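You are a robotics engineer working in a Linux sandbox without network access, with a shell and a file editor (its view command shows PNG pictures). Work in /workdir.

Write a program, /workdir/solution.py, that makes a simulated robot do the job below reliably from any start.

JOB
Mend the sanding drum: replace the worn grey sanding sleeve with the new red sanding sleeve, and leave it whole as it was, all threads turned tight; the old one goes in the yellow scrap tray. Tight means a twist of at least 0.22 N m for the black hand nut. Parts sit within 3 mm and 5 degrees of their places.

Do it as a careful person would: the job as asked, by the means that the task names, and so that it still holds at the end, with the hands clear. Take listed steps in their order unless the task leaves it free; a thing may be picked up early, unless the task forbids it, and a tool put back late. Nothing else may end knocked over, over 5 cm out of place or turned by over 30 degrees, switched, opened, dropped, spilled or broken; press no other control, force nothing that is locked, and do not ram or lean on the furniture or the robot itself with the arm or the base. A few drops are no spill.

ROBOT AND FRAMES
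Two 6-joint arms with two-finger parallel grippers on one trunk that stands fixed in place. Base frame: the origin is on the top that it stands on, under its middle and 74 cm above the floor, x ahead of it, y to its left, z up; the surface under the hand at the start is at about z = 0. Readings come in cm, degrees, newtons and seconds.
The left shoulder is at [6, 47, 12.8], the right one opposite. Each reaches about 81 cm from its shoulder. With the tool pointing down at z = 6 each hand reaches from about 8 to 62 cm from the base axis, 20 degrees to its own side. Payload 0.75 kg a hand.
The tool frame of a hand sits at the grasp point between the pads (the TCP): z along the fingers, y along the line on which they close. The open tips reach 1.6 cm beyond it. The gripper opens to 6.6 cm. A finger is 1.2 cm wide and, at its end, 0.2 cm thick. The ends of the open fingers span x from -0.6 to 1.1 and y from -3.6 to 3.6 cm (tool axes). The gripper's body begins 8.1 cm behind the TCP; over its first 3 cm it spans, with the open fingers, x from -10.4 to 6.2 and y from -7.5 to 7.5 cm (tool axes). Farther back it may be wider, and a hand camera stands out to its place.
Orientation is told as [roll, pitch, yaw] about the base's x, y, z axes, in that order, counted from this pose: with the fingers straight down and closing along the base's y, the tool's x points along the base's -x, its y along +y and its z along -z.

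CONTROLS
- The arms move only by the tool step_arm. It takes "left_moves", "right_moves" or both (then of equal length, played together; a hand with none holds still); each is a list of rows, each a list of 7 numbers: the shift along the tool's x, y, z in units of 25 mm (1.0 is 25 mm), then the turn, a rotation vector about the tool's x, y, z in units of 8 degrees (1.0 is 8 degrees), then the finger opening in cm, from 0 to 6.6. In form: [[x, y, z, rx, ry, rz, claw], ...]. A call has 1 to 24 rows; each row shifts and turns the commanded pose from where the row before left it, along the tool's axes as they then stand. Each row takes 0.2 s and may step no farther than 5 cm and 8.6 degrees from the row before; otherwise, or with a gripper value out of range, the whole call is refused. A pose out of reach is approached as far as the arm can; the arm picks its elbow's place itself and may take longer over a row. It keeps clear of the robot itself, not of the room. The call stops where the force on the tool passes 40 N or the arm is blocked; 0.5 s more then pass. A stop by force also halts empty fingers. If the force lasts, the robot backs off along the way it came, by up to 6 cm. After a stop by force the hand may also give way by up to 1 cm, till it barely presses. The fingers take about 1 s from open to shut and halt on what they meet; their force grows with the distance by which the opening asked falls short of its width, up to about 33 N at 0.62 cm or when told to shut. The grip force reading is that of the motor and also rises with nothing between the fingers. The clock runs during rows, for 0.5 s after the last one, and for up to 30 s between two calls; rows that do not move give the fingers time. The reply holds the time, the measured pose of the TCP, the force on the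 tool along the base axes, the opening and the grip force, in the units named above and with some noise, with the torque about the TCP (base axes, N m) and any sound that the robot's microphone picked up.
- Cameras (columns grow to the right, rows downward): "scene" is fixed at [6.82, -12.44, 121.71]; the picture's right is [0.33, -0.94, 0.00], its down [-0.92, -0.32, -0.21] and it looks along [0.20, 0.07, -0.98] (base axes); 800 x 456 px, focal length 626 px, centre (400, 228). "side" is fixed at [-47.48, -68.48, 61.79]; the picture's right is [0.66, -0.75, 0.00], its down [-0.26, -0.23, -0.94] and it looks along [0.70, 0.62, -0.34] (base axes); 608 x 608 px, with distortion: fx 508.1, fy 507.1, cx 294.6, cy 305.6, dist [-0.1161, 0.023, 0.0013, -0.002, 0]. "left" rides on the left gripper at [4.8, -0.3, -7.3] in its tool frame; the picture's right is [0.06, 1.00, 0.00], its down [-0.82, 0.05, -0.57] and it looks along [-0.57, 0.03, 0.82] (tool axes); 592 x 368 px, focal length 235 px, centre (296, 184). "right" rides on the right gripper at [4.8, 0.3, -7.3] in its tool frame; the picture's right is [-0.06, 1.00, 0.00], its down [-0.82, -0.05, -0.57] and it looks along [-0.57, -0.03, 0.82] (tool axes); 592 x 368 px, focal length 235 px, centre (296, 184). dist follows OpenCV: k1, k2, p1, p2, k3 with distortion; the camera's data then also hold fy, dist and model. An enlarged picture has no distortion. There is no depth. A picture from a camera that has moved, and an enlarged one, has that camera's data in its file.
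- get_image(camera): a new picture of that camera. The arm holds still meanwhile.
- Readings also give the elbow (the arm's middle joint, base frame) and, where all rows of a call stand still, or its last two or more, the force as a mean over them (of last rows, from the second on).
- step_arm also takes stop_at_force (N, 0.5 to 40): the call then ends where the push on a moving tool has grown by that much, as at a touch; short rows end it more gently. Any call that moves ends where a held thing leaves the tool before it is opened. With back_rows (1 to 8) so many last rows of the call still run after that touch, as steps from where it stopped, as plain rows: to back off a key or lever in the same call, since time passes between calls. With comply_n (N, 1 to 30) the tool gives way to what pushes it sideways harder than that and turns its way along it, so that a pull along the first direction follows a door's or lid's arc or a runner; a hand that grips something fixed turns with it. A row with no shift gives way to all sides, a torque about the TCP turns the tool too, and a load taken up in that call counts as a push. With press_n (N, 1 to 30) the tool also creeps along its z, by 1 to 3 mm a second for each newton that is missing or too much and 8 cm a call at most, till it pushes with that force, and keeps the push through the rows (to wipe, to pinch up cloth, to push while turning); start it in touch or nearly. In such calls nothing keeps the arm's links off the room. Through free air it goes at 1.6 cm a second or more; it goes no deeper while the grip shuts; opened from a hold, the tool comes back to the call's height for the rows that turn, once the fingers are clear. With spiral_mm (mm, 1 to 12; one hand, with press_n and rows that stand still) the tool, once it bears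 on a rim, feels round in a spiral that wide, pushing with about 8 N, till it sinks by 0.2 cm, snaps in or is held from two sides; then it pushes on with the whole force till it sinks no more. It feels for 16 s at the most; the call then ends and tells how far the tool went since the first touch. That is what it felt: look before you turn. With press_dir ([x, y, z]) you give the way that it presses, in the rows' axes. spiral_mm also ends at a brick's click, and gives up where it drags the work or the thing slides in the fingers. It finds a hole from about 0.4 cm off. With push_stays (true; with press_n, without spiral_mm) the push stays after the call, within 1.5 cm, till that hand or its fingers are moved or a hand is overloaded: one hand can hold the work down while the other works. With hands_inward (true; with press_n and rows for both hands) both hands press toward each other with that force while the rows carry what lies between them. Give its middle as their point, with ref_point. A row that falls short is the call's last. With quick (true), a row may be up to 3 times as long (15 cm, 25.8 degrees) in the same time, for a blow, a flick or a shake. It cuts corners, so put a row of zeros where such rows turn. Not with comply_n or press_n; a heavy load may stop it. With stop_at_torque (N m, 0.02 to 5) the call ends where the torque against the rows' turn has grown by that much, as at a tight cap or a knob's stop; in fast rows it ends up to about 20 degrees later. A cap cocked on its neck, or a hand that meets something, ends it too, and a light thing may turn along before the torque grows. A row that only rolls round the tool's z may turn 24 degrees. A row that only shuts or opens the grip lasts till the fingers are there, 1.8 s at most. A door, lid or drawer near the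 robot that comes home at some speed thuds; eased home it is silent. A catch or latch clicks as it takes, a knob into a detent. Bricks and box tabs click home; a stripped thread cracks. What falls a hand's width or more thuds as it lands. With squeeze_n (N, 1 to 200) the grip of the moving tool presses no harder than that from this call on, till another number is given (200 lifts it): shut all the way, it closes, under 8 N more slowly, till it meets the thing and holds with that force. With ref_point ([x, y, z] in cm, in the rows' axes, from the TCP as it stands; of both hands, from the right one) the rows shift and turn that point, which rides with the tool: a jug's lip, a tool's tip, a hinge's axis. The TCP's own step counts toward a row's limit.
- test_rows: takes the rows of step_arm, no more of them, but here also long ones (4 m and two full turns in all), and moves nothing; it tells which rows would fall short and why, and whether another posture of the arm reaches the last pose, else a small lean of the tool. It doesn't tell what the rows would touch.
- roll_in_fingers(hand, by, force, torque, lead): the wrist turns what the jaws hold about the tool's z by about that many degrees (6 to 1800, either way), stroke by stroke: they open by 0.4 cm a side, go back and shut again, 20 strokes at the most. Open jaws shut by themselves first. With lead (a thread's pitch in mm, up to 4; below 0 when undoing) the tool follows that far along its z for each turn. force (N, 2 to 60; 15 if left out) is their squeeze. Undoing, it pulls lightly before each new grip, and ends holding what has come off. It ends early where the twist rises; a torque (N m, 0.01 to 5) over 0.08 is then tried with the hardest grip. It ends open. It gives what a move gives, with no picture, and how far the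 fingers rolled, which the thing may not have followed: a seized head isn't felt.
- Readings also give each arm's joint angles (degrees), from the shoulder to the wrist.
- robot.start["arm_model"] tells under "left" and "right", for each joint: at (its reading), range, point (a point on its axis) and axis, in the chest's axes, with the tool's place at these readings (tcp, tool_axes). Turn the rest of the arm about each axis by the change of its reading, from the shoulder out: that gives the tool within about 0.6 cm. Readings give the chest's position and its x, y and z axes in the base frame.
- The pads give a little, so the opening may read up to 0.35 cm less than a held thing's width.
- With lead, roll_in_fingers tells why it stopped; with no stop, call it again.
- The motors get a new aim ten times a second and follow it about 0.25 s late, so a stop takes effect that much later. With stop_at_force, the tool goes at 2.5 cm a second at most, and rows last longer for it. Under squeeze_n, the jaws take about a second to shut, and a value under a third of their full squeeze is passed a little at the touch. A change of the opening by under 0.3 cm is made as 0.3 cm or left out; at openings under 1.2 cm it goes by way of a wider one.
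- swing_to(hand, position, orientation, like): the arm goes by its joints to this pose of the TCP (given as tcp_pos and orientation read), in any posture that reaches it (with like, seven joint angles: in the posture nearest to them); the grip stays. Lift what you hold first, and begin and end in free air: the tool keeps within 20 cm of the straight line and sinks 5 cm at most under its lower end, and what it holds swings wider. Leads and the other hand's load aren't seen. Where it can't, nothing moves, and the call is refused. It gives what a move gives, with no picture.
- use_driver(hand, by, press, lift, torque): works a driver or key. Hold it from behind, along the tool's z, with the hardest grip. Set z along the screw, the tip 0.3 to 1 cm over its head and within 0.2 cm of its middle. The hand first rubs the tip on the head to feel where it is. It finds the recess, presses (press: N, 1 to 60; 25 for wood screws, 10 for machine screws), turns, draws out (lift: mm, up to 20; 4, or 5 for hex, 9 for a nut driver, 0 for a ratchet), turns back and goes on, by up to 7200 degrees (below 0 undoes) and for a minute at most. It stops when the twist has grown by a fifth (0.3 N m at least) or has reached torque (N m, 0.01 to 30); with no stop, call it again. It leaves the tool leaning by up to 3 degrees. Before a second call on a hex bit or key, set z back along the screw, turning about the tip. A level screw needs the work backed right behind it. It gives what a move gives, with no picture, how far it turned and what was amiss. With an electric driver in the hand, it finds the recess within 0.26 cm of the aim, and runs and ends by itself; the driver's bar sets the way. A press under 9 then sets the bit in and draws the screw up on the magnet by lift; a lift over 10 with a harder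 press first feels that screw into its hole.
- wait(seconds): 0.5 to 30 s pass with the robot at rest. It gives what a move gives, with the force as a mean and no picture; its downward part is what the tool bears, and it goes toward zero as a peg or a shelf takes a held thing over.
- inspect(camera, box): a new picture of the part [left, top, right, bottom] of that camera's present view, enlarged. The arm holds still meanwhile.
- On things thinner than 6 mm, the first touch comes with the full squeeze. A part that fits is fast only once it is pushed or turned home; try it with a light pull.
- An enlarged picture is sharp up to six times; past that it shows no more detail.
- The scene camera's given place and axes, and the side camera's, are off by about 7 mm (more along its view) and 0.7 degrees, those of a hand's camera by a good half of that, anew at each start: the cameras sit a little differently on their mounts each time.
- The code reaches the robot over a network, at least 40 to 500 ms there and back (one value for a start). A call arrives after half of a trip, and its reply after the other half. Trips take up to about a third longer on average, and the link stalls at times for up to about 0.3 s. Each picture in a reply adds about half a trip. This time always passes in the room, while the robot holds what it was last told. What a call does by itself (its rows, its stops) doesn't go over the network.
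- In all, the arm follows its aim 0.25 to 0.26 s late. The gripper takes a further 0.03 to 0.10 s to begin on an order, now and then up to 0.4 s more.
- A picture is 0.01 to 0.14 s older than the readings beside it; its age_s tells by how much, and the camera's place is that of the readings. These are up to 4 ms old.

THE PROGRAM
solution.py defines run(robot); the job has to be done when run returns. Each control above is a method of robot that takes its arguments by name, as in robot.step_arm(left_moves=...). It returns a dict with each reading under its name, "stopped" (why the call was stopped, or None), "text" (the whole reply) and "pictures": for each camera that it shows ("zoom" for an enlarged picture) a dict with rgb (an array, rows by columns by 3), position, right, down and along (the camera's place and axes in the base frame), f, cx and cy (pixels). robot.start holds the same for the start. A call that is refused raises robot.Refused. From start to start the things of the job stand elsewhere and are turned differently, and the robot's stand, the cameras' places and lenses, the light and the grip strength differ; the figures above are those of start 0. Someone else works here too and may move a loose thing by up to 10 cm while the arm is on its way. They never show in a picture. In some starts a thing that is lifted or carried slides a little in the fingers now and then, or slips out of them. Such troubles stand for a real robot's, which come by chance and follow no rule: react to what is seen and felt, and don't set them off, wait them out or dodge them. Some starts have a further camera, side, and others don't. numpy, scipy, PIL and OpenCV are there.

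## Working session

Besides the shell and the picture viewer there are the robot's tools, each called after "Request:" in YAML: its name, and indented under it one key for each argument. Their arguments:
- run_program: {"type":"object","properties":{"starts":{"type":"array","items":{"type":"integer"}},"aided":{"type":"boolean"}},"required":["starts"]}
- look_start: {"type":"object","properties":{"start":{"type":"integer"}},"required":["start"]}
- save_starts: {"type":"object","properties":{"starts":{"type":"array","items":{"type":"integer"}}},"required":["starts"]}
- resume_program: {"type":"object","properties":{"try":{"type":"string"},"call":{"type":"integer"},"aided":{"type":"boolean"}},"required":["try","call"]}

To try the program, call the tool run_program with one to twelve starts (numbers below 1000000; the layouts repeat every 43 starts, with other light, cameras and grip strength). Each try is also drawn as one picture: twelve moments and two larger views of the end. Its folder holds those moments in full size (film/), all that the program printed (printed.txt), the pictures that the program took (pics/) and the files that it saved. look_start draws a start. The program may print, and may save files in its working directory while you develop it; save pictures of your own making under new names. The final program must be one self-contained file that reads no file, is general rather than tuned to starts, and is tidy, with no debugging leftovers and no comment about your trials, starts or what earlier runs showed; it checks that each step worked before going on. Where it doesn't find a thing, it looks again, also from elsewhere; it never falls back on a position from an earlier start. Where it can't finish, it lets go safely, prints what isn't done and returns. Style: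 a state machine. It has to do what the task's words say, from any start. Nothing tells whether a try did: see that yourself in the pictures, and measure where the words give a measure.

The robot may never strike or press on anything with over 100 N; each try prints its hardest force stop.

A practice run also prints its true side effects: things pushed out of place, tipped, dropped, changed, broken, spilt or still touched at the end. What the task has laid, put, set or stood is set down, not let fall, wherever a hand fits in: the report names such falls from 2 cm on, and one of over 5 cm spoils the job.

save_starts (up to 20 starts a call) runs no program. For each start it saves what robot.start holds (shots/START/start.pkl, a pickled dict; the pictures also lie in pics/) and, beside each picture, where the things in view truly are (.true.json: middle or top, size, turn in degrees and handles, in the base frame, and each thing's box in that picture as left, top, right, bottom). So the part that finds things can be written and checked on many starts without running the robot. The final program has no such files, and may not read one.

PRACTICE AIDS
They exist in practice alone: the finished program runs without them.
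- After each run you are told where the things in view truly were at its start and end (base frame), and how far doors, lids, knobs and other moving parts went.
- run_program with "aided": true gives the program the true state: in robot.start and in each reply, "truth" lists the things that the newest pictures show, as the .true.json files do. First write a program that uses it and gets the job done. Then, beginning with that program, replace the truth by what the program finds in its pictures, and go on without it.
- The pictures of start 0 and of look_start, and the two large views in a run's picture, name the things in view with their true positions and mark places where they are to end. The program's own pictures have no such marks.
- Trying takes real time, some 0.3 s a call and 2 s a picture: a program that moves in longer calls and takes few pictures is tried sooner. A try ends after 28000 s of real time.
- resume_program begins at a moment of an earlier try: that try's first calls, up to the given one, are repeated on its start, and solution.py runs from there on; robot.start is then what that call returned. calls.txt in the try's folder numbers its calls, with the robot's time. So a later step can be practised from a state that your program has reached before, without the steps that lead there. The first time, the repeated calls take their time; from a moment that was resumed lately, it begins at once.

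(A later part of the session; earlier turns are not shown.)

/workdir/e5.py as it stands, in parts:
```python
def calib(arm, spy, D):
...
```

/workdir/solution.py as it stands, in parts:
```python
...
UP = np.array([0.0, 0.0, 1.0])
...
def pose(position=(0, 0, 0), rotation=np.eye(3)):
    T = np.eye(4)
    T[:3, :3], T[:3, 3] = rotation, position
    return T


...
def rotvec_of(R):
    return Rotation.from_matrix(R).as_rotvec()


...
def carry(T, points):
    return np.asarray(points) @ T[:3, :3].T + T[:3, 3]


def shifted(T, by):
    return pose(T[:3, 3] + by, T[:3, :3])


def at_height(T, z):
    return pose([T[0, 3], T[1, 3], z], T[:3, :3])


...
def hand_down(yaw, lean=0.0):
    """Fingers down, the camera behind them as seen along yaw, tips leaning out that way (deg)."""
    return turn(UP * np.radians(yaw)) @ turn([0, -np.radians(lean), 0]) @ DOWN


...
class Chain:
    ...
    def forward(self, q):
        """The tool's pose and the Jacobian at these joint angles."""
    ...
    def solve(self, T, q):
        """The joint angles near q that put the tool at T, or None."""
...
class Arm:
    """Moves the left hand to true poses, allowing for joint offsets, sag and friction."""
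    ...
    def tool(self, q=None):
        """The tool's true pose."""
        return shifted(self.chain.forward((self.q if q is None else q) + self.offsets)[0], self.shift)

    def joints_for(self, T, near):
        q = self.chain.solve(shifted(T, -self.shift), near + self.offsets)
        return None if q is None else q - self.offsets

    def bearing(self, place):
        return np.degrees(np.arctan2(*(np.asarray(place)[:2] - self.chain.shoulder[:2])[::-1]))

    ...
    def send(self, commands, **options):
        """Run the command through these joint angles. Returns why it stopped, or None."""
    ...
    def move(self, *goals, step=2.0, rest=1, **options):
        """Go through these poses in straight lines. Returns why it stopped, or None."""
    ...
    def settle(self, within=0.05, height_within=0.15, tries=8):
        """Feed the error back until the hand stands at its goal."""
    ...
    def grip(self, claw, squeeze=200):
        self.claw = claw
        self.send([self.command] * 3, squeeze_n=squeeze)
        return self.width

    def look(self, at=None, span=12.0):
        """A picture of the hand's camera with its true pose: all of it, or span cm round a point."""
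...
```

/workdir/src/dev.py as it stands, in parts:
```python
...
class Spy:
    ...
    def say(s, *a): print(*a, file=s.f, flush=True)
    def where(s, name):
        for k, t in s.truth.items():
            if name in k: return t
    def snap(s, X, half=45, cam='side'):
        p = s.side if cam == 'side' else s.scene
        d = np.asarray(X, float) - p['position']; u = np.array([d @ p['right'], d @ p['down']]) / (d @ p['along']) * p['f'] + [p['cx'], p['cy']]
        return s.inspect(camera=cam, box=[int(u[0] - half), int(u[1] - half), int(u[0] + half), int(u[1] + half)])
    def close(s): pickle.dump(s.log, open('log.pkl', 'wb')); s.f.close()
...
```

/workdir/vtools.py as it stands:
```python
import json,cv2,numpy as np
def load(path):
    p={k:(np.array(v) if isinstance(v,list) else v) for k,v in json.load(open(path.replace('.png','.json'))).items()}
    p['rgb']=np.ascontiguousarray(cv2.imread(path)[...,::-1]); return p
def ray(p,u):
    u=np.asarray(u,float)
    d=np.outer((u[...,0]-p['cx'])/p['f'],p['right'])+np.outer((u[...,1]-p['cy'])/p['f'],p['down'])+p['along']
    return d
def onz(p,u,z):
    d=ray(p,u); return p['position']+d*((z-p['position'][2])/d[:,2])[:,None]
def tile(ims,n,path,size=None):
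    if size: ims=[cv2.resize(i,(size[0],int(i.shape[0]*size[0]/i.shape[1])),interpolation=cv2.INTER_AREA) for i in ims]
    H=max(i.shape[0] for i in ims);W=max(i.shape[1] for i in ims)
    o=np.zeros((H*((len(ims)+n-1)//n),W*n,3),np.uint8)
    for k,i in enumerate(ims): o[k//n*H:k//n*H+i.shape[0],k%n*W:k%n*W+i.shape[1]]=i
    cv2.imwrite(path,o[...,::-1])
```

```bash
cd /workdir; grep -v inspect runs/008_start1/trace.txt | cut -c1-420 | grep -v "^[0-9] step\|^1[0-6] step"; python3 -c "
from vtools import *; import glob
f=sorted(glob.glob('runs/008_start1/pics/*zoom.png'))[8:]
tile([load(x)['rgb'] for x in f],4,'viz/a.png',(400,))"
```

```text
fingers 0.9333333333333333 [-0.45  0.25 -0.21 -0.   -0.    0.  ]
cal 0.86 0.03 [ 0.43 -0.04 -0.08 -3.62 -0.97 -1.85] [-1.03 -0.89 -0.01] [ 0. -0. -0. -0. -0.  0.]
cal 0.78 0.34 [ 0.37  0.4   0.   -3.65 -1.37 -2.39] [-1.21 -0.71  0.31] [-0.   -0.01 -0.   -0.   -0.    0.  ]
cal 0.89 0.58 [ 0.28  0.37 -0.29 -3.61 -1.   -3.23] [-1.14 -0.73  0.11] [-0.03 -0.03 -0.   -0.   -0.    0.  ]
cal 0.93 0.52 [ 0.33  0.36 -0.38 -3.61 -0.89 -2.72] [-1.12 -0.72  0.05] [-0.03 -0.03 -0.   -0.   -0.    0.  ]
cal 0.9 0.55 [ 0.33  0.49 -0.46 -3.56 -0.93 -2.69] [-1.15 -0.67  0.1 ] [-0.03 -0.04 -0.   -0.   -0.    0.  ]
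cal 0.88 0.59 [ 0.32  0.62 -0.54 -3.54 -0.98 -2.75] [-1.18 -0.61  0.16] [-0.02 -0.04 -0.   -0.   -0.    0.  ]
cal 0.85 0.58 [ 0.32  0.63 -0.55 -3.55 -0.98 -2.74] [-1.17 -0.62  0.16] [-0.02 -0.04 -0.   -0.   -0.    0.  ]
18 step_arm n2  t34.7 [35.94, 15.2, 19.36] [-3.0, 0.7, -44.2] F[2.7, -2.3, 5.1] Mz-0.04 w6.59 g0.1 
19 step_arm n2  t35.7 [35.9, 15.07, 19.16] [-3.3, 0.8, -44.2] F[1.9, -0.3, 3.8] Mz-0.09 w6.59 g0.2 
20 step_arm n2  t36.8 [35.87, 15.0, 19.07] [-3.5, 0.9, -44.2] F[1.8, -0.7, 3.7] Mz-0.01 w6.59 g0.0 
21 step_arm n5  t38.5 [35.83, 15.0, 16.38] [-3.5, 0.9, -44.1] F[1.1, -2.8, 4.9] Mz0.02 w6.59 g0.1 
22 step_arm n2  t39.6 [35.77, 14.97, 16.33] [-3.7, 0.9, -44.0] F[1.4, -1.3, 3.8] Mz-0.08 w6.59 g0.1 
23 step_arm n2  t40.7 [35.84, 15.07, 16.3] [-3.5, 1.0, -43.7] F[1.7, -2.0, 4.3] Mz-0.03 w6.59 g0.1 
at [-0.01  0.02 16.22]
25 step_arm n3 {'squeeze_n': 15} t43.6 [35.79, 15.03, 16.24] [-3.5, 1.1, -43.8] F[-1.0, 0.4, 5.3] Mz0.0 w3.88 g12.3 
at [-0.06 -0.02 16.16]
28 roll_in_fingers n0 {'hand': 'left', 'by': -720, 'force': 20, 'lead': -1.25, 'torque': 0.6} t110.8 [35.78, 15.01, 16.55] [3.8, 0.6, 105.4] F[-2.2, 2.9, -1.5] Mz0.02 w6.57 g0.0 ['fingers rolled: -189.0', 'strokes: 5']
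at [-0.07 -0.04 16.47]
{'name': 'black hand nut', 'centre': [35.8, 14.7, 15.0], 'size': [4.0, 4.0, 3.3], 'yaw': 97.0, 'tilt': 0, 'foot_top_z': [13.4, 16.7]}
30 roll_in_fingers n0 {'hand': 'left', 'by': -720, 'force': 20, 'lead': -1.25, 'torque': 0.6} t187.0 [35.76, 15.09, 16.01] [3.6, -0.8, 129.8] F[-4.0, 4.6, -2.7] Mz-0.02 w6.59 g0.1 ['fingers rolled: -294.0', 'strokes: 4']
at [-0.09  0.04 15.93]
{'name': 'black hand nut', 'centre': [35.8, 14.7, 15.1], 'size': [4.0, 4.0, 3.3], 'yaw': 29.0, 'tilt': 0, 'foot_top_z': [13.5, 16.8]}
32 roll_in_fingers n0 {'hand': 'left', 'by': -720, 'force': 20, 'lead': -1.25, 'torque': 0.6} t254.9 [35.73, 15.11, 16.05] [3.7, 0.5, 106.7] F[-1.5, 2.0, -1.5] Mz-0.04 w5.68 g0.0 ['fingers rolled: -280.0', 'strokes: 6']
at [-0.12  0.06 15.97]
{'name': 'black hand nut', 'centre': [35.8, 14.7, 15.2], 'size': [4.0, 4.0, 3.3], 'yaw': -55.0, 'tilt': 0, 'foot_top_z': [13.6, 16.9]}
34 roll_in_fingers n0 {'hand': 'left', 'by': -720, 'force': 20, 'lead': -1.25, 'torque': 0.6} t325.0 [35.8, 14.98, 16.29] [3.6, 0.9, 105.0] F[-0.9, 2.5, -1.9] Mz-0.03 w6.59 g0.0 ['fingers rolled: -309.0', 'strokes: 4']
at [-0.05 -0.07 16.21]
{'name': 'black hand nut', 'centre': [35.8, 14.7, 15.3], 'size': [4.0, 4.0, 3.3], 'yaw': -107.0, 'tilt': 0, 'foot_top_z': [13.7, 17.0]}
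36 roll_in_fingers n0 {'hand': 'left', 'by': -720, 'force': 20, 'lead': -1.25, 'torque': 0.6} t401.4 [35.75, 14.96, 16.36] [3.7, 0.6, 107.2] F[-0.5, 1.7, -1.4] Mz-0.01 w5.67 g0.1 ['fingers rolled: -612.0', 'strokes: 6']
at [-0.1  -0.09 16.28]
{'name': 'black hand nut', 'centre': [35.8, 14.7, 15.5], 'size': [4.0, 4.0, 3.3], 'yaw': 143.0, 'tilt': 0, 'foot_top_z': [13.9, 17.2]}
```

View /workdir/viz/a.png

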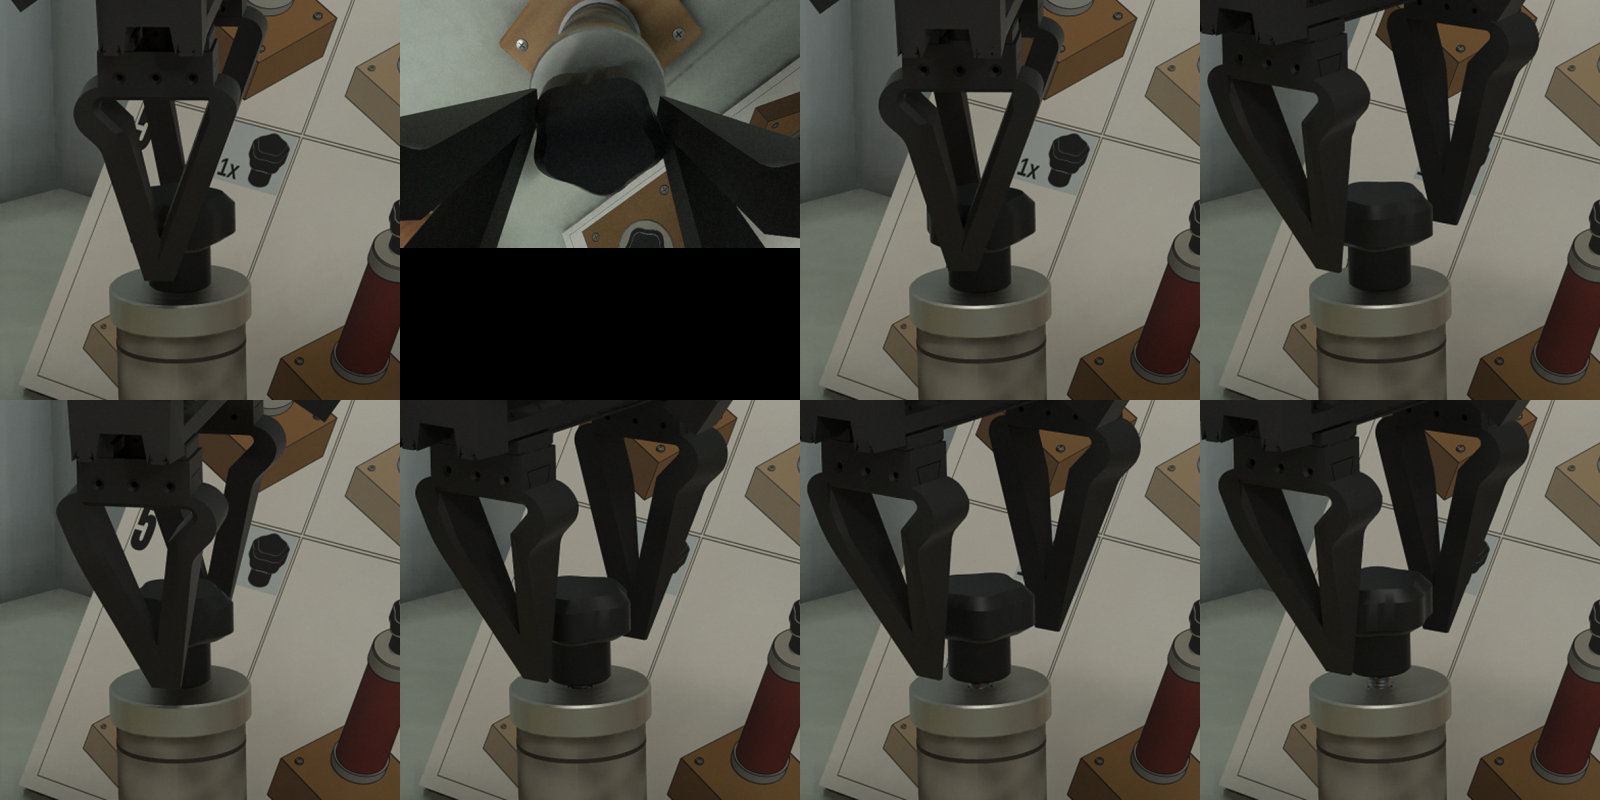

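```bash
cd /workdir
python3 - <<'E'
s=open('e5.py').read()
s=s[:s.index('def run')]
open('e_cal.py','w').write(s)
E
cat > e6.py <<'E'
def rollto(arm, angle, dz=0., rate=20., **o):
    """roll joint alone to angle (deg), rising dz"""
    q0 = arm.command - arm.lead; n = int(abs(angle - np.degrees(q0[5])) / rate) + 1
    qz = arm.joints_for(shifted(arm.goal, UP * dz), q0); qz[5] = np.radians(angle)
    arm.goal = arm.tool(qz)
    return arm.send([q0 + (qz - q0) * k / n + arm.lead for k in range(1, n + 1)] + [qz + arm.lead], **o)
def run(robot):
    spy = Spy(robot); spy.side = robot.start['pictures']['side']
    try:
        arm = Arm(spy); D = np.array(spy.where('nut')['centre']) * [1, 1, 0]
        drum, yaw = calib(arm, spy, D); R = hand_down(yaw)
        arm.move(pose(D + [0, 0, 19], R)); arm.settle(); arm.move(pose(D + [0, 0, 16.3], R), step=.7)
        at = lambda t: spy.say(t, arm.tool()[:3, 3] - D, np.degrees(arm.q[5]).round(1), np.degrees(arm.lead))
        arm.claw = 5.2; z = 16.3
        for i in range(12):
            rollto(arm, -160); arm.goal = pose(D + [0, 0, z], arm.goal[:3, :3]); arm.settle(.06); at('open')
            arm.grip(0, 25); at('grip')
            if i == 0:
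                for k in range(1, 9): rollto(arm, -160 + 3 * k); spy.say(np.degrees(arm.q[5]))
            rollto(arm, 160, .11); at('rolled'); z += .11
            G = arm.goal
            for k in range(4):
                st = arm.move(shifted(arm.goal, UP * .3)); at('pull')
                if st: break
            if arm.tool()[2, 3] > z + .6: break
            arm.move(G); arm.grip(5.2)
            if i > 3: spy.snap(D + [0, 0, 16], 30); spy.say(spy.where('nut'))
        arm.move(at_height(arm.goal, 23)); spy.snap(D + [0, 0, 18], 35); spy.say(spy.where('nut')); rollto(arm, 0); arm.look(D + [0, 0, 17], 12)
    finally: spy.close()
E
cat src/p1*.py src/p2*.py src/p3*.py src/dev.py e_cal.py e6.py > solution.py
```

```text
(no output)
```

Request:
run_program:
  starts: [1]
  aided: true

```text
start 1: the program ran to its end; ended at 198 s after 123 calls; force stops 0; side effects: sd knob is still touched; picture: runs/009_start1/film.png
truly, at the start (base frame, cm): new red sanding sleeve middle [35.7, 0.3, 3.8], turned 174.0 degrees; aluminium drum flange middle [35.8, 14.7, 12.7], turned -90.0 degrees; black hand nut middle [35.8, 14.7, 15.0], turned -90.0 degrees; worn grey sanding sleeve middle [35.8, 14.7, 8.4], turned -90.0 degrees; yellow scrap tray top [21.9, 24.4, 0.4], turned -83.0 degrees; yellow scrap tray middle [21.9, 24.4, 1.8], turned -83.0 degrees; leaflet middle [59.2, -44.8, 13.3], turned -90.0 degrees; leaflet middle [57.2, 18.1, 13.3], turned -90.0 degrees; cork backing block middle [26.8, -21.8, 1.5], turned -90.0 degrees; turned cherry bowl middle [39.8, -16.3, 2.8], turned -90.0 degrees
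truly, at the end (base frame, cm): new red sanding sleeve middle [35.7, 0.3, 3.8], turned 174.0 degrees; aluminium drum flange middle [35.8, 14.7, 12.7], turned -90.0 degrees; black hand nut middle [35.9, 14.6, 21.7], turned -172.0 degrees; worn grey sanding sleeve middle [35.8, 14.7, 8.4], turned -90.0 degrees; yellow scrap tray top [21.9, 24.4, 0.4], turned -83.0 degrees; leaflet middle [57.2, 18.1, 13.3], turned -90.0 degrees; yellow scrap tray middle [21.9, 24.4, 1.8], turned -83.0 degrees; turned cherry bowl middle [39.8, -16.3, 2.8], turned -90.0 degrees; leaflet middle [59.2, -44.8, 13.3], turned -90.0 degrees; cork backing block middle [26.8, -21.8, 1.5], turned -90.0 degrees
```

```bash
cd /workdir; cat > tr.py <<'E'
import sys,re
# compact trace: merges each note with the preceding call's force/width
L=open(sys.argv[1]).read().split('\n'); last=''
for l in L:
    m=re.match(r'(\d+) (\w+) ',l)
    if m:
        if ' F[' in l:
            last=m.group(1)+' '+l[l.index(' F['):]
            if l.rstrip().endswith(']'): print('  !',last[:260])
    elif l: print(l[:170],'|',last[:70])
E
python3 tr.py runs/009_start1/trace.txt | sed -n '9,200p' | awk 'NR<=18 || !/^pull/ || (++c%4==0)' | tail -70;  python3 -c "
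from vtools import *; import glob
f=sorted(glob.glob('runs/009_start1/pics/*zoom.png'))[-4:]
tile([load(x)['rgb'] for x in f],4,'viz/a.png',(450,))"
```

```text
open [ 0.05  0.07 16.22] -160.2 [-0.2  -0.43 -0.85  0.31  0.48 -0.01] | 26  F[-5.0, 3.8, -5.4] Mz0.02 w5.19 g0.0 
grip [-0.01 -0.03 16.25] -160.0 [-0.2  -0.43 -0.85  0.31  0.48 -0.01] | 27  F[1.6, -4.1, 0.8] Mz0.04 w3.85 g21.7 
-157.48062431875073 | 28  F[-5.1, 4.4, -2.0] Mz-0.1 w3.85 g22.2 
-154.31030660899575 | 29  F[-3.8, 2.9, -1.4] Mz-0.1 w3.85 g22.2 
-151.47267866202256 | 30  F[-5.8, 5.9, -1.8] Mz0.0 w3.85 g22.0 
-148.08172793177062 | 31  F[-3.0, 3.1, -0.5] Mz-0.03 w3.85 g22.0 
-145.45392490043102 | 32  F[-3.7, 2.6, -0.3] Mz-0.03 w3.85 g22.4 
-142.14189909630318 | 33  F[-5.3, 4.7, -0.9] Mz-0.04 w3.85 g22.5 
-139.67800736590578 | 34  F[0.7, -2.2, -0.2] Mz-0.08 w3.85 g22.1 
-136.47644369149975 | 35  F[-1.0, -2.2, -0.2] Mz-0.09 w3.85 g22.5 
rolled [-0.08 -0.03 16.34] 159.7 [-0.2  -0.43 -0.85  0.31  0.48 -0.01] | 36  F[-2.6, 1.9, -0.4] Mz-0.03 w3.85 g22.3 
pull [-0.08 -0.03 16.34] 159.7 [-0.2  -0.43 -0.85  0.31  0.48 -0.01] | 37  F[-5.6, 5.0, -9.7] Mz-0.02 w3.85 g22.5 
pull [-0.08 -0.04 16.35] 159.8 [-0.2  -0.43 -0.85  0.31  0.48 -0.01] | 38  F[-6.5, 4.8, -12.9] Mz-0.01 w3.85 g22.6 
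pull [-0.07 -0.04 16.35] 159.8 [-0.2  -0.43 -0.85  0.31  0.48 -0.01] | 39  F[-7.3, 5.1, -17.3] Mz-0.01 w3.85 g21.6 
pull [-0.07 -0.04 16.36] 159.8 [-0.2  -0.43 -0.85  0.31  0.48 -0.01] | 40  F[-6.8, 4.9, -20.2] Mz0.02 w3.85 g22.9 
open [ 0.03 -0.   16.42] -160.1 [ 0.1  -1.75  0.22  0.48 -0.04 -0.32] | 46  F[9.2, -8.6, 2.0] Mz0.02 w5.15 g0.1 
grip [-0.06 -0.01 16.45] -160.1 [ 0.1  -1.75  0.22  0.48 -0.04 -0.32] | 47  F[7.1, -6.4, -0.3] Mz0.01 w3.86 g22.6 
rolled [-0.07 -0.04 16.54] 159.7 [ 0.1  -1.75  0.22  0.48 -0.04 -0.32] | 48  F[7.0, -7.8, -3.0] Mz-0.07 w3.86 g23.2 
pull [-0.15  0.12 16.89] 159.8 [ 0.1  -1.75  0.22  0.48 -0.04 -0.32] | 52  F[-4.9, 4.9, -25.0] Mz0.0 w3.85 g22.6 
open [-0.05  0.01 16.54] -160.2 [-0.15  0.48 -0.85  0.66  0.29 -0.03] | 59  F[-7.8, 7.1, -3.1] Mz-0.04 w5.15 g0.1 
grip [ 0.02 -0.09 16.57] -160.0 [-0.15  0.48 -0.85  0.66  0.29 -0.03] | 60  F[-5.7, 7.5, -0.1] Mz-0.09 w3.85 g22.3 
rolled [-0.04 -0.11 16.63] 159.9 [-0.15  0.48 -0.85  0.66  0.29 -0.03] | 61  F[-9.7, 8.8, -3.9] Mz-0.06 w3.85 g22.7 
pull [-0.03 -0.11 16.63] 160.0 [-0.15  0.48 -0.85  0.66  0.29 -0.03] | 65  F[-9.1, 5.8, -19.5] Mz-0.06 w3.85 g23.5 
open [-0.02 -0.   16.78] -160.1 [ 0.07 -1.81  0.27  0.56 -0.29 -0.36] | 72  F[8.6, -8.6, 2.2] Mz-0.05 w5.25 g0.0 
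grip [-0.03 -0.04 16.82] -160.0 [ 0.07 -1.81  0.27  0.56 -0.29 -0.36] | 73  F[6.1, -6.3, -0.3] Mz-0.04 w3.85 g22.7 
rolled [-0.09 -0.05 16.9 ] 159.5 [ 0.07 -1.81  0.27  0.56 -0.29 -0.36] | 74  F[5.1, -7.0, -4.8] Mz-0.09 w3.85 g22.8 
pull [-0.11  0.05 17.15] 159.7 [ 0.07 -1.81  0.27  0.56 -0.29 -0.36] | 78  F[-3.7, 3.0, -26.1] Mz0.03 w3.86 g23.5 
open [-0.02  0.09 16.7 ] -159.9 [-0.03  0.46 -0.3   0.72 -0.22 -0.19] | 85  F[-6.4, 6.6, -2.6] Mz-0.02 w5.17 g0.1 
grip [ 0.03 -0.07 16.68] -159.9 [-0.03  0.46 -0.3   0.72 -0.22 -0.19] | 86  F[-4.4, 4.3, -0.3] Mz-0.02 w3.86 g22.2 
rolled [-0.03 -0.13 16.76] 159.7 [-0.03  0.46 -0.3   0.72 -0.22 -0.19] | 87  F[-4.7, 5.6, -0.6] Mz-0.04 w3.86 g23.0 
pull [-0.01 -0.14 16.77] 159.8 [-0.03  0.46 -0.3   0.72 -0.22 -0.19] | 91  F[-6.5, 5.9, -16.8] Mz-0.04 w3.86 g22.3 
{'name': 'black hand nut', 'centre': [35.8, 14.7, 15.5], 'size': [4.0, 4.0, 3.3], 'yaw': 68.0, 'tilt': 0, 'foot_top_z': [13.9, 17.2]} | 93  F[2.0, -3.2, 2.2] Mz-0.08 w5.17 g0.1 
open [ 0.06  0.06 16.68] -160.1 [ 0.06 -1.34  0.38  0.42 -0.23 -0.53] | 99  F[8.9, -9.2, 2.7] Mz0.02 w5.17 g0.0 
grip [ 0.03 -0.05 16.72] -160.1 [ 0.06 -1.34  0.38  0.42 -0.23 -0.53] | 100  F[7.8, -9.3, -0.1] Mz0.0 w3.85 g22.8 
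rolled [-0.05 -0.13 16.86] 159.4 [ 0.06 -1.34  0.38  0.42 -0.23 -0.53] | 101  F[0.0, -1.5, -11.4] Mz-0.02 w3.85 g21.9 
pull [-0.13  0.06 17.22] 159.6 [ 0.06 -1.34  0.38  0.42 -0.23 -0.53] | 105  F[-4.3, 4.6, -25.2] Mz-0.02 w3.86 g22.3 
{'name': 'black hand nut', 'centre': [35.8, 14.7, 15.6], 'size': [4.0, 4.0, 3.3], 'yaw': 28.0, 'tilt': 0, 'foot_top_z': [14.0, 17.3]} | 107  F[7.5, -9.1, 2.4] Mz-0.07 w5.15 g0.0 
open [-0.04  0.06 17.13] -159.5 [ 0.2  -0.6  -0.02  0.52 -0.54  0.09] | 113  F[-2.9, 2.4, -1.5] Mz-0.01 w5.15 g0.1 
grip [-0.05 -0.02 17.14] -159.6 [ 0.2  -0.6  -0.02  0.52 -0.54  0.09] | 114  F[-1.7, 3.3, -0.9] Mz0.0 w3.85 g22.8 
rolled [-0.05 -0.04 17.25] 160.2 [ 0.2  -0.6  -0.02  0.52 -0.54  0.09] | 115  F[-5.8, 6.7, -3.2] Mz-0.01 w3.85 g23.1 
pull [-0.01 -0.07 18.24] 160.4 [ 0.2  -0.6  -0.02  0.52 -0.54  0.09] | 119  F[-3.6, 5.7, -5.4] Mz0.0 w3.85 g22.5 
{'name': 'black hand nut', 'centre': [35.8, 14.7, 21.6], 'size': [4.0, 4.0, 3.3], 'yaw': -12.0, 'tilt': 0, 'foot_top_z': [19.9, 23.3]} | 120  F[-5.5, 6.3, -6.5] Mz0.02 w3.85 g23.0 
```

View /workdir/viz/a.png

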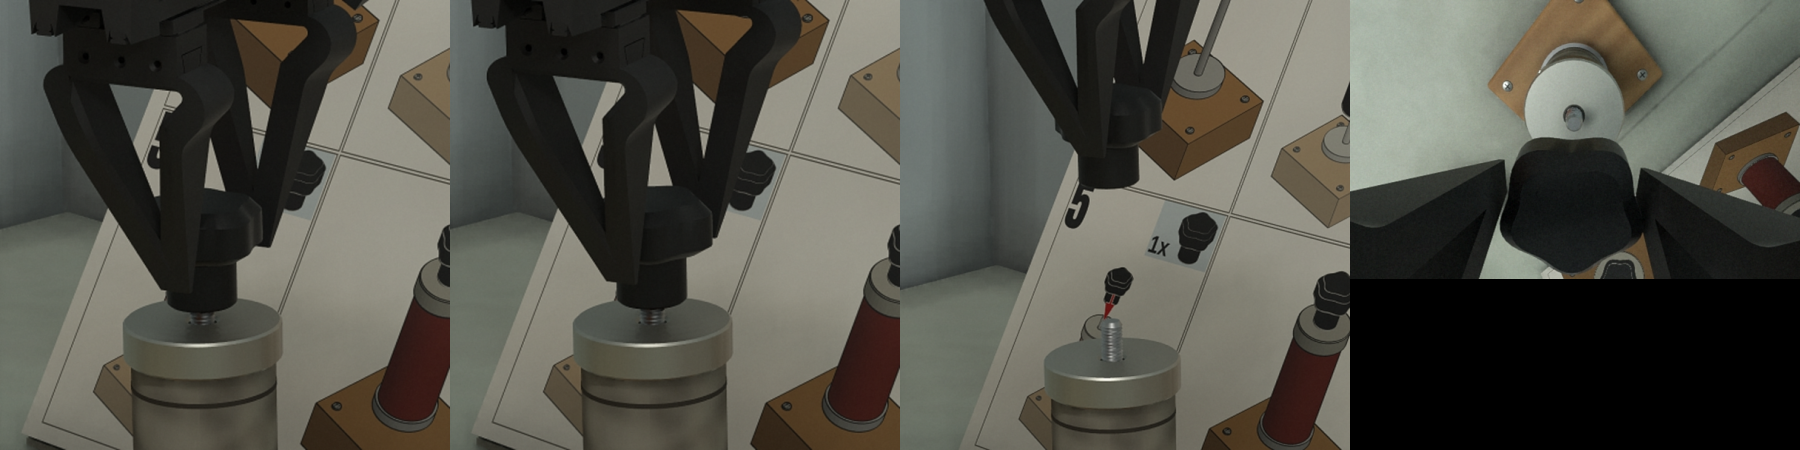

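```bash
cd /workdir
cat > e7.py <<'E'
def rollto(arm, angle, dz=0., rate=20., **o):
    q0 = arm.command - arm.lead; n = int(abs(angle - np.degrees(q0[5])) / rate) + 1
    qz = arm.joints_for(shifted(arm.goal, UP * dz), q0); qz[5] = np.radians(angle)
    arm.goal = arm.tool(qz)
    return arm.send([q0 + (qz - q0) * k / n + arm.lead for k in range(1, n + 1)] + [qz + arm.lead], **o)
def lower(arm, z_end, spy, step=.25, cap=14, steer=.5, tag=''):
    out = []
    for i in range(45):
        miss = arm.goal[:3, 3] - arm.tool()[:3, 3]; miss[2] = 0
        rot = rotvec_of(arm.goal[:3, :3] @ arm.tool()[:3, :3].T)
        arm.lead = arm.lead + np.linalg.solve(arm.chain.forward(arm.q + arm.offsets)[1], np.r_[miss, rot] * steer)
        arm.command = arm.command  # lead changes take effect in the move
        g = shifted(arm.goal, -UP * step); q = arm.joints_for(g, arm.q); arm.goal = g
        st = arm.send([q + arm.lead] * 3)
        F = arm.reply.get('left_mean force', arm.reply['left_ft_force']); T = arm.tool()
        out.append(f"{T[2,3]:.2f}/{F[2]:.0f}/{10*np.hypot(*(T[:2,3]-g[:2,3])):.1f}")
        if st or F[2] > cap or T[2, 3] < z_end: break
    spy.say('lower', tag, ' '.join(out))
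    return arm.tool()[2, 3]
def run(robot):
    spy = Spy(robot); spy.side = robot.start['pictures']['side']
    try:
        arm = Arm(spy); D = np.array(spy.where('nut')['centre']) * [1, 1, 0]
        RED = np.array(spy.where('red')['centre']) * [1, 1, 0]; TR = np.array(spy.where('tray')['centre']) * [1, 1, 0]
        drum, yaw = calib(arm, spy, D); R = hand_down(yaw)
        at = lambda t: spy.say(t, arm.tool()[:3, 3], np.degrees(arm.q[5]).round(1))
        def T(P, z, dx=0.):
            R = hand_down(arm.bearing(P)); return pose(P + UP * z - R[:, 0] * dx, R)
        def go(P, z, dx=0., top=23):
            arm.move(at_height(arm.goal, top), T(P, top, dx), T(P, z, dx)); arm.settle()
        def snap(P, z, n):
            spy.snap(P + UP * z, 35); t = spy.where(n); spy.say(n, t['centre'], t['tilt'], t['foot_top_z'])
        arm.move(T(D, 19)); arm.settle(); arm.move(T(D, 16.3), step=.7); arm.claw = 5.2
        for i in range(7):
            arm.grip(5.2); rollto(arm, -160); arm.goal = pose(D + [0, 0, 16.3 + .11 * i], arm.goal[:3, :3]); arm.settle(.08, .25)
            arm.grip(0, 25); rollto(arm, 160, .11)
        arm.move(at_height(arm.goal, 22), step=.7); rollto(arm, 0); arm.look(carry(arm.tool(), [0, 0, 3]), 10)
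        N = np.array([22, 6, 0]); F = np.array([38, 32, 0])
        go(N, 5); lower(arm, 0, spy, tag='nut'); arm.grip(6.6); snap(N, 3, 'nut')
        arm.move(at_height(arm.goal, 9), rest=3); arm.look(N + UP * 2, 10)
        go(D, 18, .3); arm.look(D + UP * 12, 11); arm.move(T(D, 13.9, .3), step=.7); arm.settle(); at('flange'); arm.grip(0, 15); at('flange'); snap(D, 14, 'flange')
        arm.move(at_height(arm.goal, 18), step=.3); arm.settle(); arm.look(D + UP * 13, 11); snap(D, 14, 'flange')
        go(F, 3.5, .3); arm.look(F, 11); lower(arm, 0, spy, tag='flange'); arm.grip(6.6); snap(F, 2, 'flange')
        arm.move(at_height(arm.goal, 7), rest=3); arm.look(F, 10)
        go(D, 17, .2); arm.look(D + UP * 11, 11); arm.move(T(D, 11.2, .2), step=.7); arm.settle(); at('sleeve'); arm.grip(0, 8); at('sleeve')
        for k in range(8):
            arm.move(shifted(arm.goal, UP * 1.1), step=.4); at('pull')
        snap(D, 13, 'grey'); arm.move(at_height(arm.goal, 23), step=.5); snap(D, 15, 'grey'); arm.look(D + UP * 15, 12)
        go(TR, 9, .2); lower(arm, 0, spy, tag='grey'); arm.grip(6.6); snap(TR, 5, 'grey')
        go(D, 19); arm.look(D + UP * 11, 11)
        go(RED, 12, .2, 20); arm.look(RED + UP * 5, 11); arm.move(T(RED, 6.6, .2), step=.7); arm.settle(); arm.grip(0, 12); at('red')
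        arm.move(at_height(arm.goal, 12)); arm.move(T(D + [-6, -4, 0], 23)); go(D, 22.5, .2); arm.look(D + UP * 16, 13)
        arm.move(T(D, 20, .2), step=.7); arm.settle(); arm.look(D + UP * 15, 13); snap(D, 14, 'red')
        lower(arm, 10, spy, tag='red', cap=18); snap(D, 11, 'red'); arm.grip(6.6)
        go(D, 17, .2); arm.look(D + UP * 11, 11)
        go(F, 5, .3); arm.move(T(F, 1.8, .3), step=.7); arm.settle(); arm.grip(0, 15); at('flange')
        go(D, 17.3, .3); arm.look(D + UP * 13, 11); snap(D, 15, 'flange'); lower(arm, 10, spy, tag='flange'); snap(D, 14, 'flange'); arm.grip(6.6)
        go(N, 7); arm.move(T(N, 3.0), step=.7); arm.settle(); arm.grip(0, 25); at('nut')
        go(D, 18.8); arm.look(D + UP * 15, 11); snap(D, 15, 'nut'); lower(arm, 10, spy, tag='nut'); snap(D, 15, 'nut')
    finally: spy.close()
E
cat src/p1*.py src/p2*.py src/p3*.py src/dev.py e_cal.py e7.py > solution.py
```

```text
(no output)
```

Request:
run_program:
  starts: [1]
  aided: true

```text
start 1: the program crashed; ended at 319 s after 195 calls; force stops 0; side effects: none; picture: runs/010_start1/film.png
truly, at the start (base frame, cm): new red sanding sleeve middle [35.7, 0.3, 3.8], turned 174.0 degrees; aluminium drum flange middle [35.8, 14.7, 12.7], turned -90.0 degrees; black hand nut middle [35.8, 14.7, 15.0], turned -90.0 degrees; worn grey sanding sleeve middle [35.8, 14.7, 8.4], turned -90.0 degrees; yellow scrap tray top [21.9, 24.4, 0.4], turned -83.0 degrees; yellow scrap tray middle [21.9, 24.4, 1.8], turned -83.0 degrees; leaflet middle [59.2, -44.8, 13.3], turned -90.0 degrees; leaflet middle [57.2, 18.1, 13.3], turned -90.0 degrees; cork backing block middle [26.8, -21.8, 1.5], turned -90.0 degrees; turned cherry bowl middle [39.8, -16.3, 2.8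], turned -90.0 degrees
truly, at the end (base frame, cm): rubber drum core middle [35.8, 14.7, 8.4], turned -92.0 degrees; new red sanding sleeve middle [35.7, 0.3, 3.8], turned 174.0 degrees; aluminium drum flange middle [38.5, 32.0, 0.6], turned -63.0 degrees; black hand nut middle [22.1, 6.1, 1.7], turned 165.0 degrees; worn grey sanding sleeve middle [22.3, 23.1, 2.6], turned -142.0 degrees; yellow scrap tray top [22.6, 22.0, 0.4], turned -79.0 degrees; leaflet middle [57.2, 18.1, 13.3], turned -90.0 degrees; yellow scrap tray middle [22.6, 22.0, 1.8], turned -79.0 degrees; turned cherry bowl middle [39.8, -16.3, 2.8], turned -90.0 degrees; leaflet middle [59.2, -44.8, 13.3], turned -90.0 degrees; cork backing block middle [26.8, -21.8, 1.5], turned -90.0 degrees
Traceback (most recent call last):
  File "solution.py", line 609, in run
    go(RED, 12, .2, 20); arm.look(RED + UP * 5, 11); arm.move(T(RED, 6.6, .2), step=.7); arm.settle(); arm.grip(0, 12); at('red')
    ~~^^^^^^^^^^^^^^^^^
  File "solution.py", line 588, in go
    arm.move(at_height(arm.goal, top), T(P, top, dx), T(P, z, dx)); arm.settle()
    ~~~~~~~~^^^^^^^^^^^^^^^^^^^^^^^^^^^^^^^^^^^^^^^^^^^^^^^^^^^^^^
  File "solution.py", line 435, in move
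    raise Trouble("a place is out of the arm's reach")
<run_path>.Trouble: a place is out of the arm's reach
```

```bash
cd /workdir && ls && wc -l src/*.py e_cal.py e7.py && cat src/p1_base.py
```

```text
an1.py
an2.py
an3.py
an4.py
an5.py
cal.pkl
devlib.py
e1.py
e2.py
e3.py
e4.py
e5.py
e6.py
e7.py
e_cal.py
fit0.py
kin.py
pics
runs
shots
solution.py
src
start0
summ.py
tr.py
viz
vtools.py
   37 src/dev.py
   81 src/p1_base.py
  240 src/p2_vision.py
  183 src/p3_arm.py
   17 e_cal.py
   60 e7.py
  618 total
"""Replace the worn sleeve of the sanding drum with the new one.

The left arm does the work. Lengths are in cm, poses are 4 x 4 matrices in the base frame, and
a part's own frame has its origin in the middle of its underside, with z along its axis.
"""
import cv2
import numpy as np
from scipy.ndimage import gaussian_filter1d
from scipy.optimize import least_squares
from scipy.spatial.transform import Rotation

# Sizes of the parts, and their heights on the drum.
BASE_HALF, BASE_TOP = (4.48, 4.98), 3.0
SCREW_AT, SCREW_R = (3.31, 3.81), 0.375
SLEEVE_R, SLEEVE_BORE, SLEEVE_H, SLEEVE_SEAT = 2.3, 2.05, 7.5, 4.6
FLANGE_R, FLANGE_H, FLANGE_SEAT = 2.5, 1.2, 12.1
NUT_R, NUT_LOBE, HUB_R, NUT_H, NUT_SEAT = 1.85, 0.081, 1.1, 3.3, 13.3
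TIP = 1.6  # how far the finger tips reach beyond the TCP
OPEN = 6.6
DOWN = np.diag([-1.0, 1.0, -1.0])
UP = np.array([0.0, 0.0, 1.0])


class Trouble(Exception):
    """A step cannot be finished."""


# ---------------------------------------------------------------- geometry

def pose(position=(0, 0, 0), rotation=np.eye(3)):
    T = np.eye(4)
    T[:3, :3], T[:3, 3] = rotation, position
    return T


def inverse(T):
    return pose(-T[:3, :3].T @ T[:3, 3], T[:3, :3].T)


def turn(rotvec):
    return Rotation.from_rotvec(rotvec).as_matrix()


def rotvec_of(R):
    return Rotation.from_matrix(R).as_rotvec()


def twist(v):
    """The pose made of the shift v[:3] and the rotation vector v[3:]."""
    return pose(v[:3], turn(v[3:6]))


def twist_of(T):
    return np.r_[T[:3, 3], rotvec_of(T[:3, :3])]


def carry(T, points):
    return np.asarray(points) @ T[:3, :3].T + T[:3, 3]


def shifted(T, by):
    return pose(T[:3, 3] + by, T[:3, :3])


def at_height(T, z):
    return pose([T[0, 3], T[1, 3], z], T[:3, :3])


def unit(v):
    return v / np.linalg.norm(v, axis=-1, keepdims=True)


def angle_between(a, b):
    return np.degrees(np.arccos(np.clip(unit(a) @ unit(b), -1, 1)))


def hand_down(yaw, lean=0.0):
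    """Fingers down, the camera behind them as seen along yaw, tips leaning out that way (deg)."""
    return turn(UP * np.radians(yaw)) @ turn([0, -np.radians(lean), 0]) @ DOWN
```

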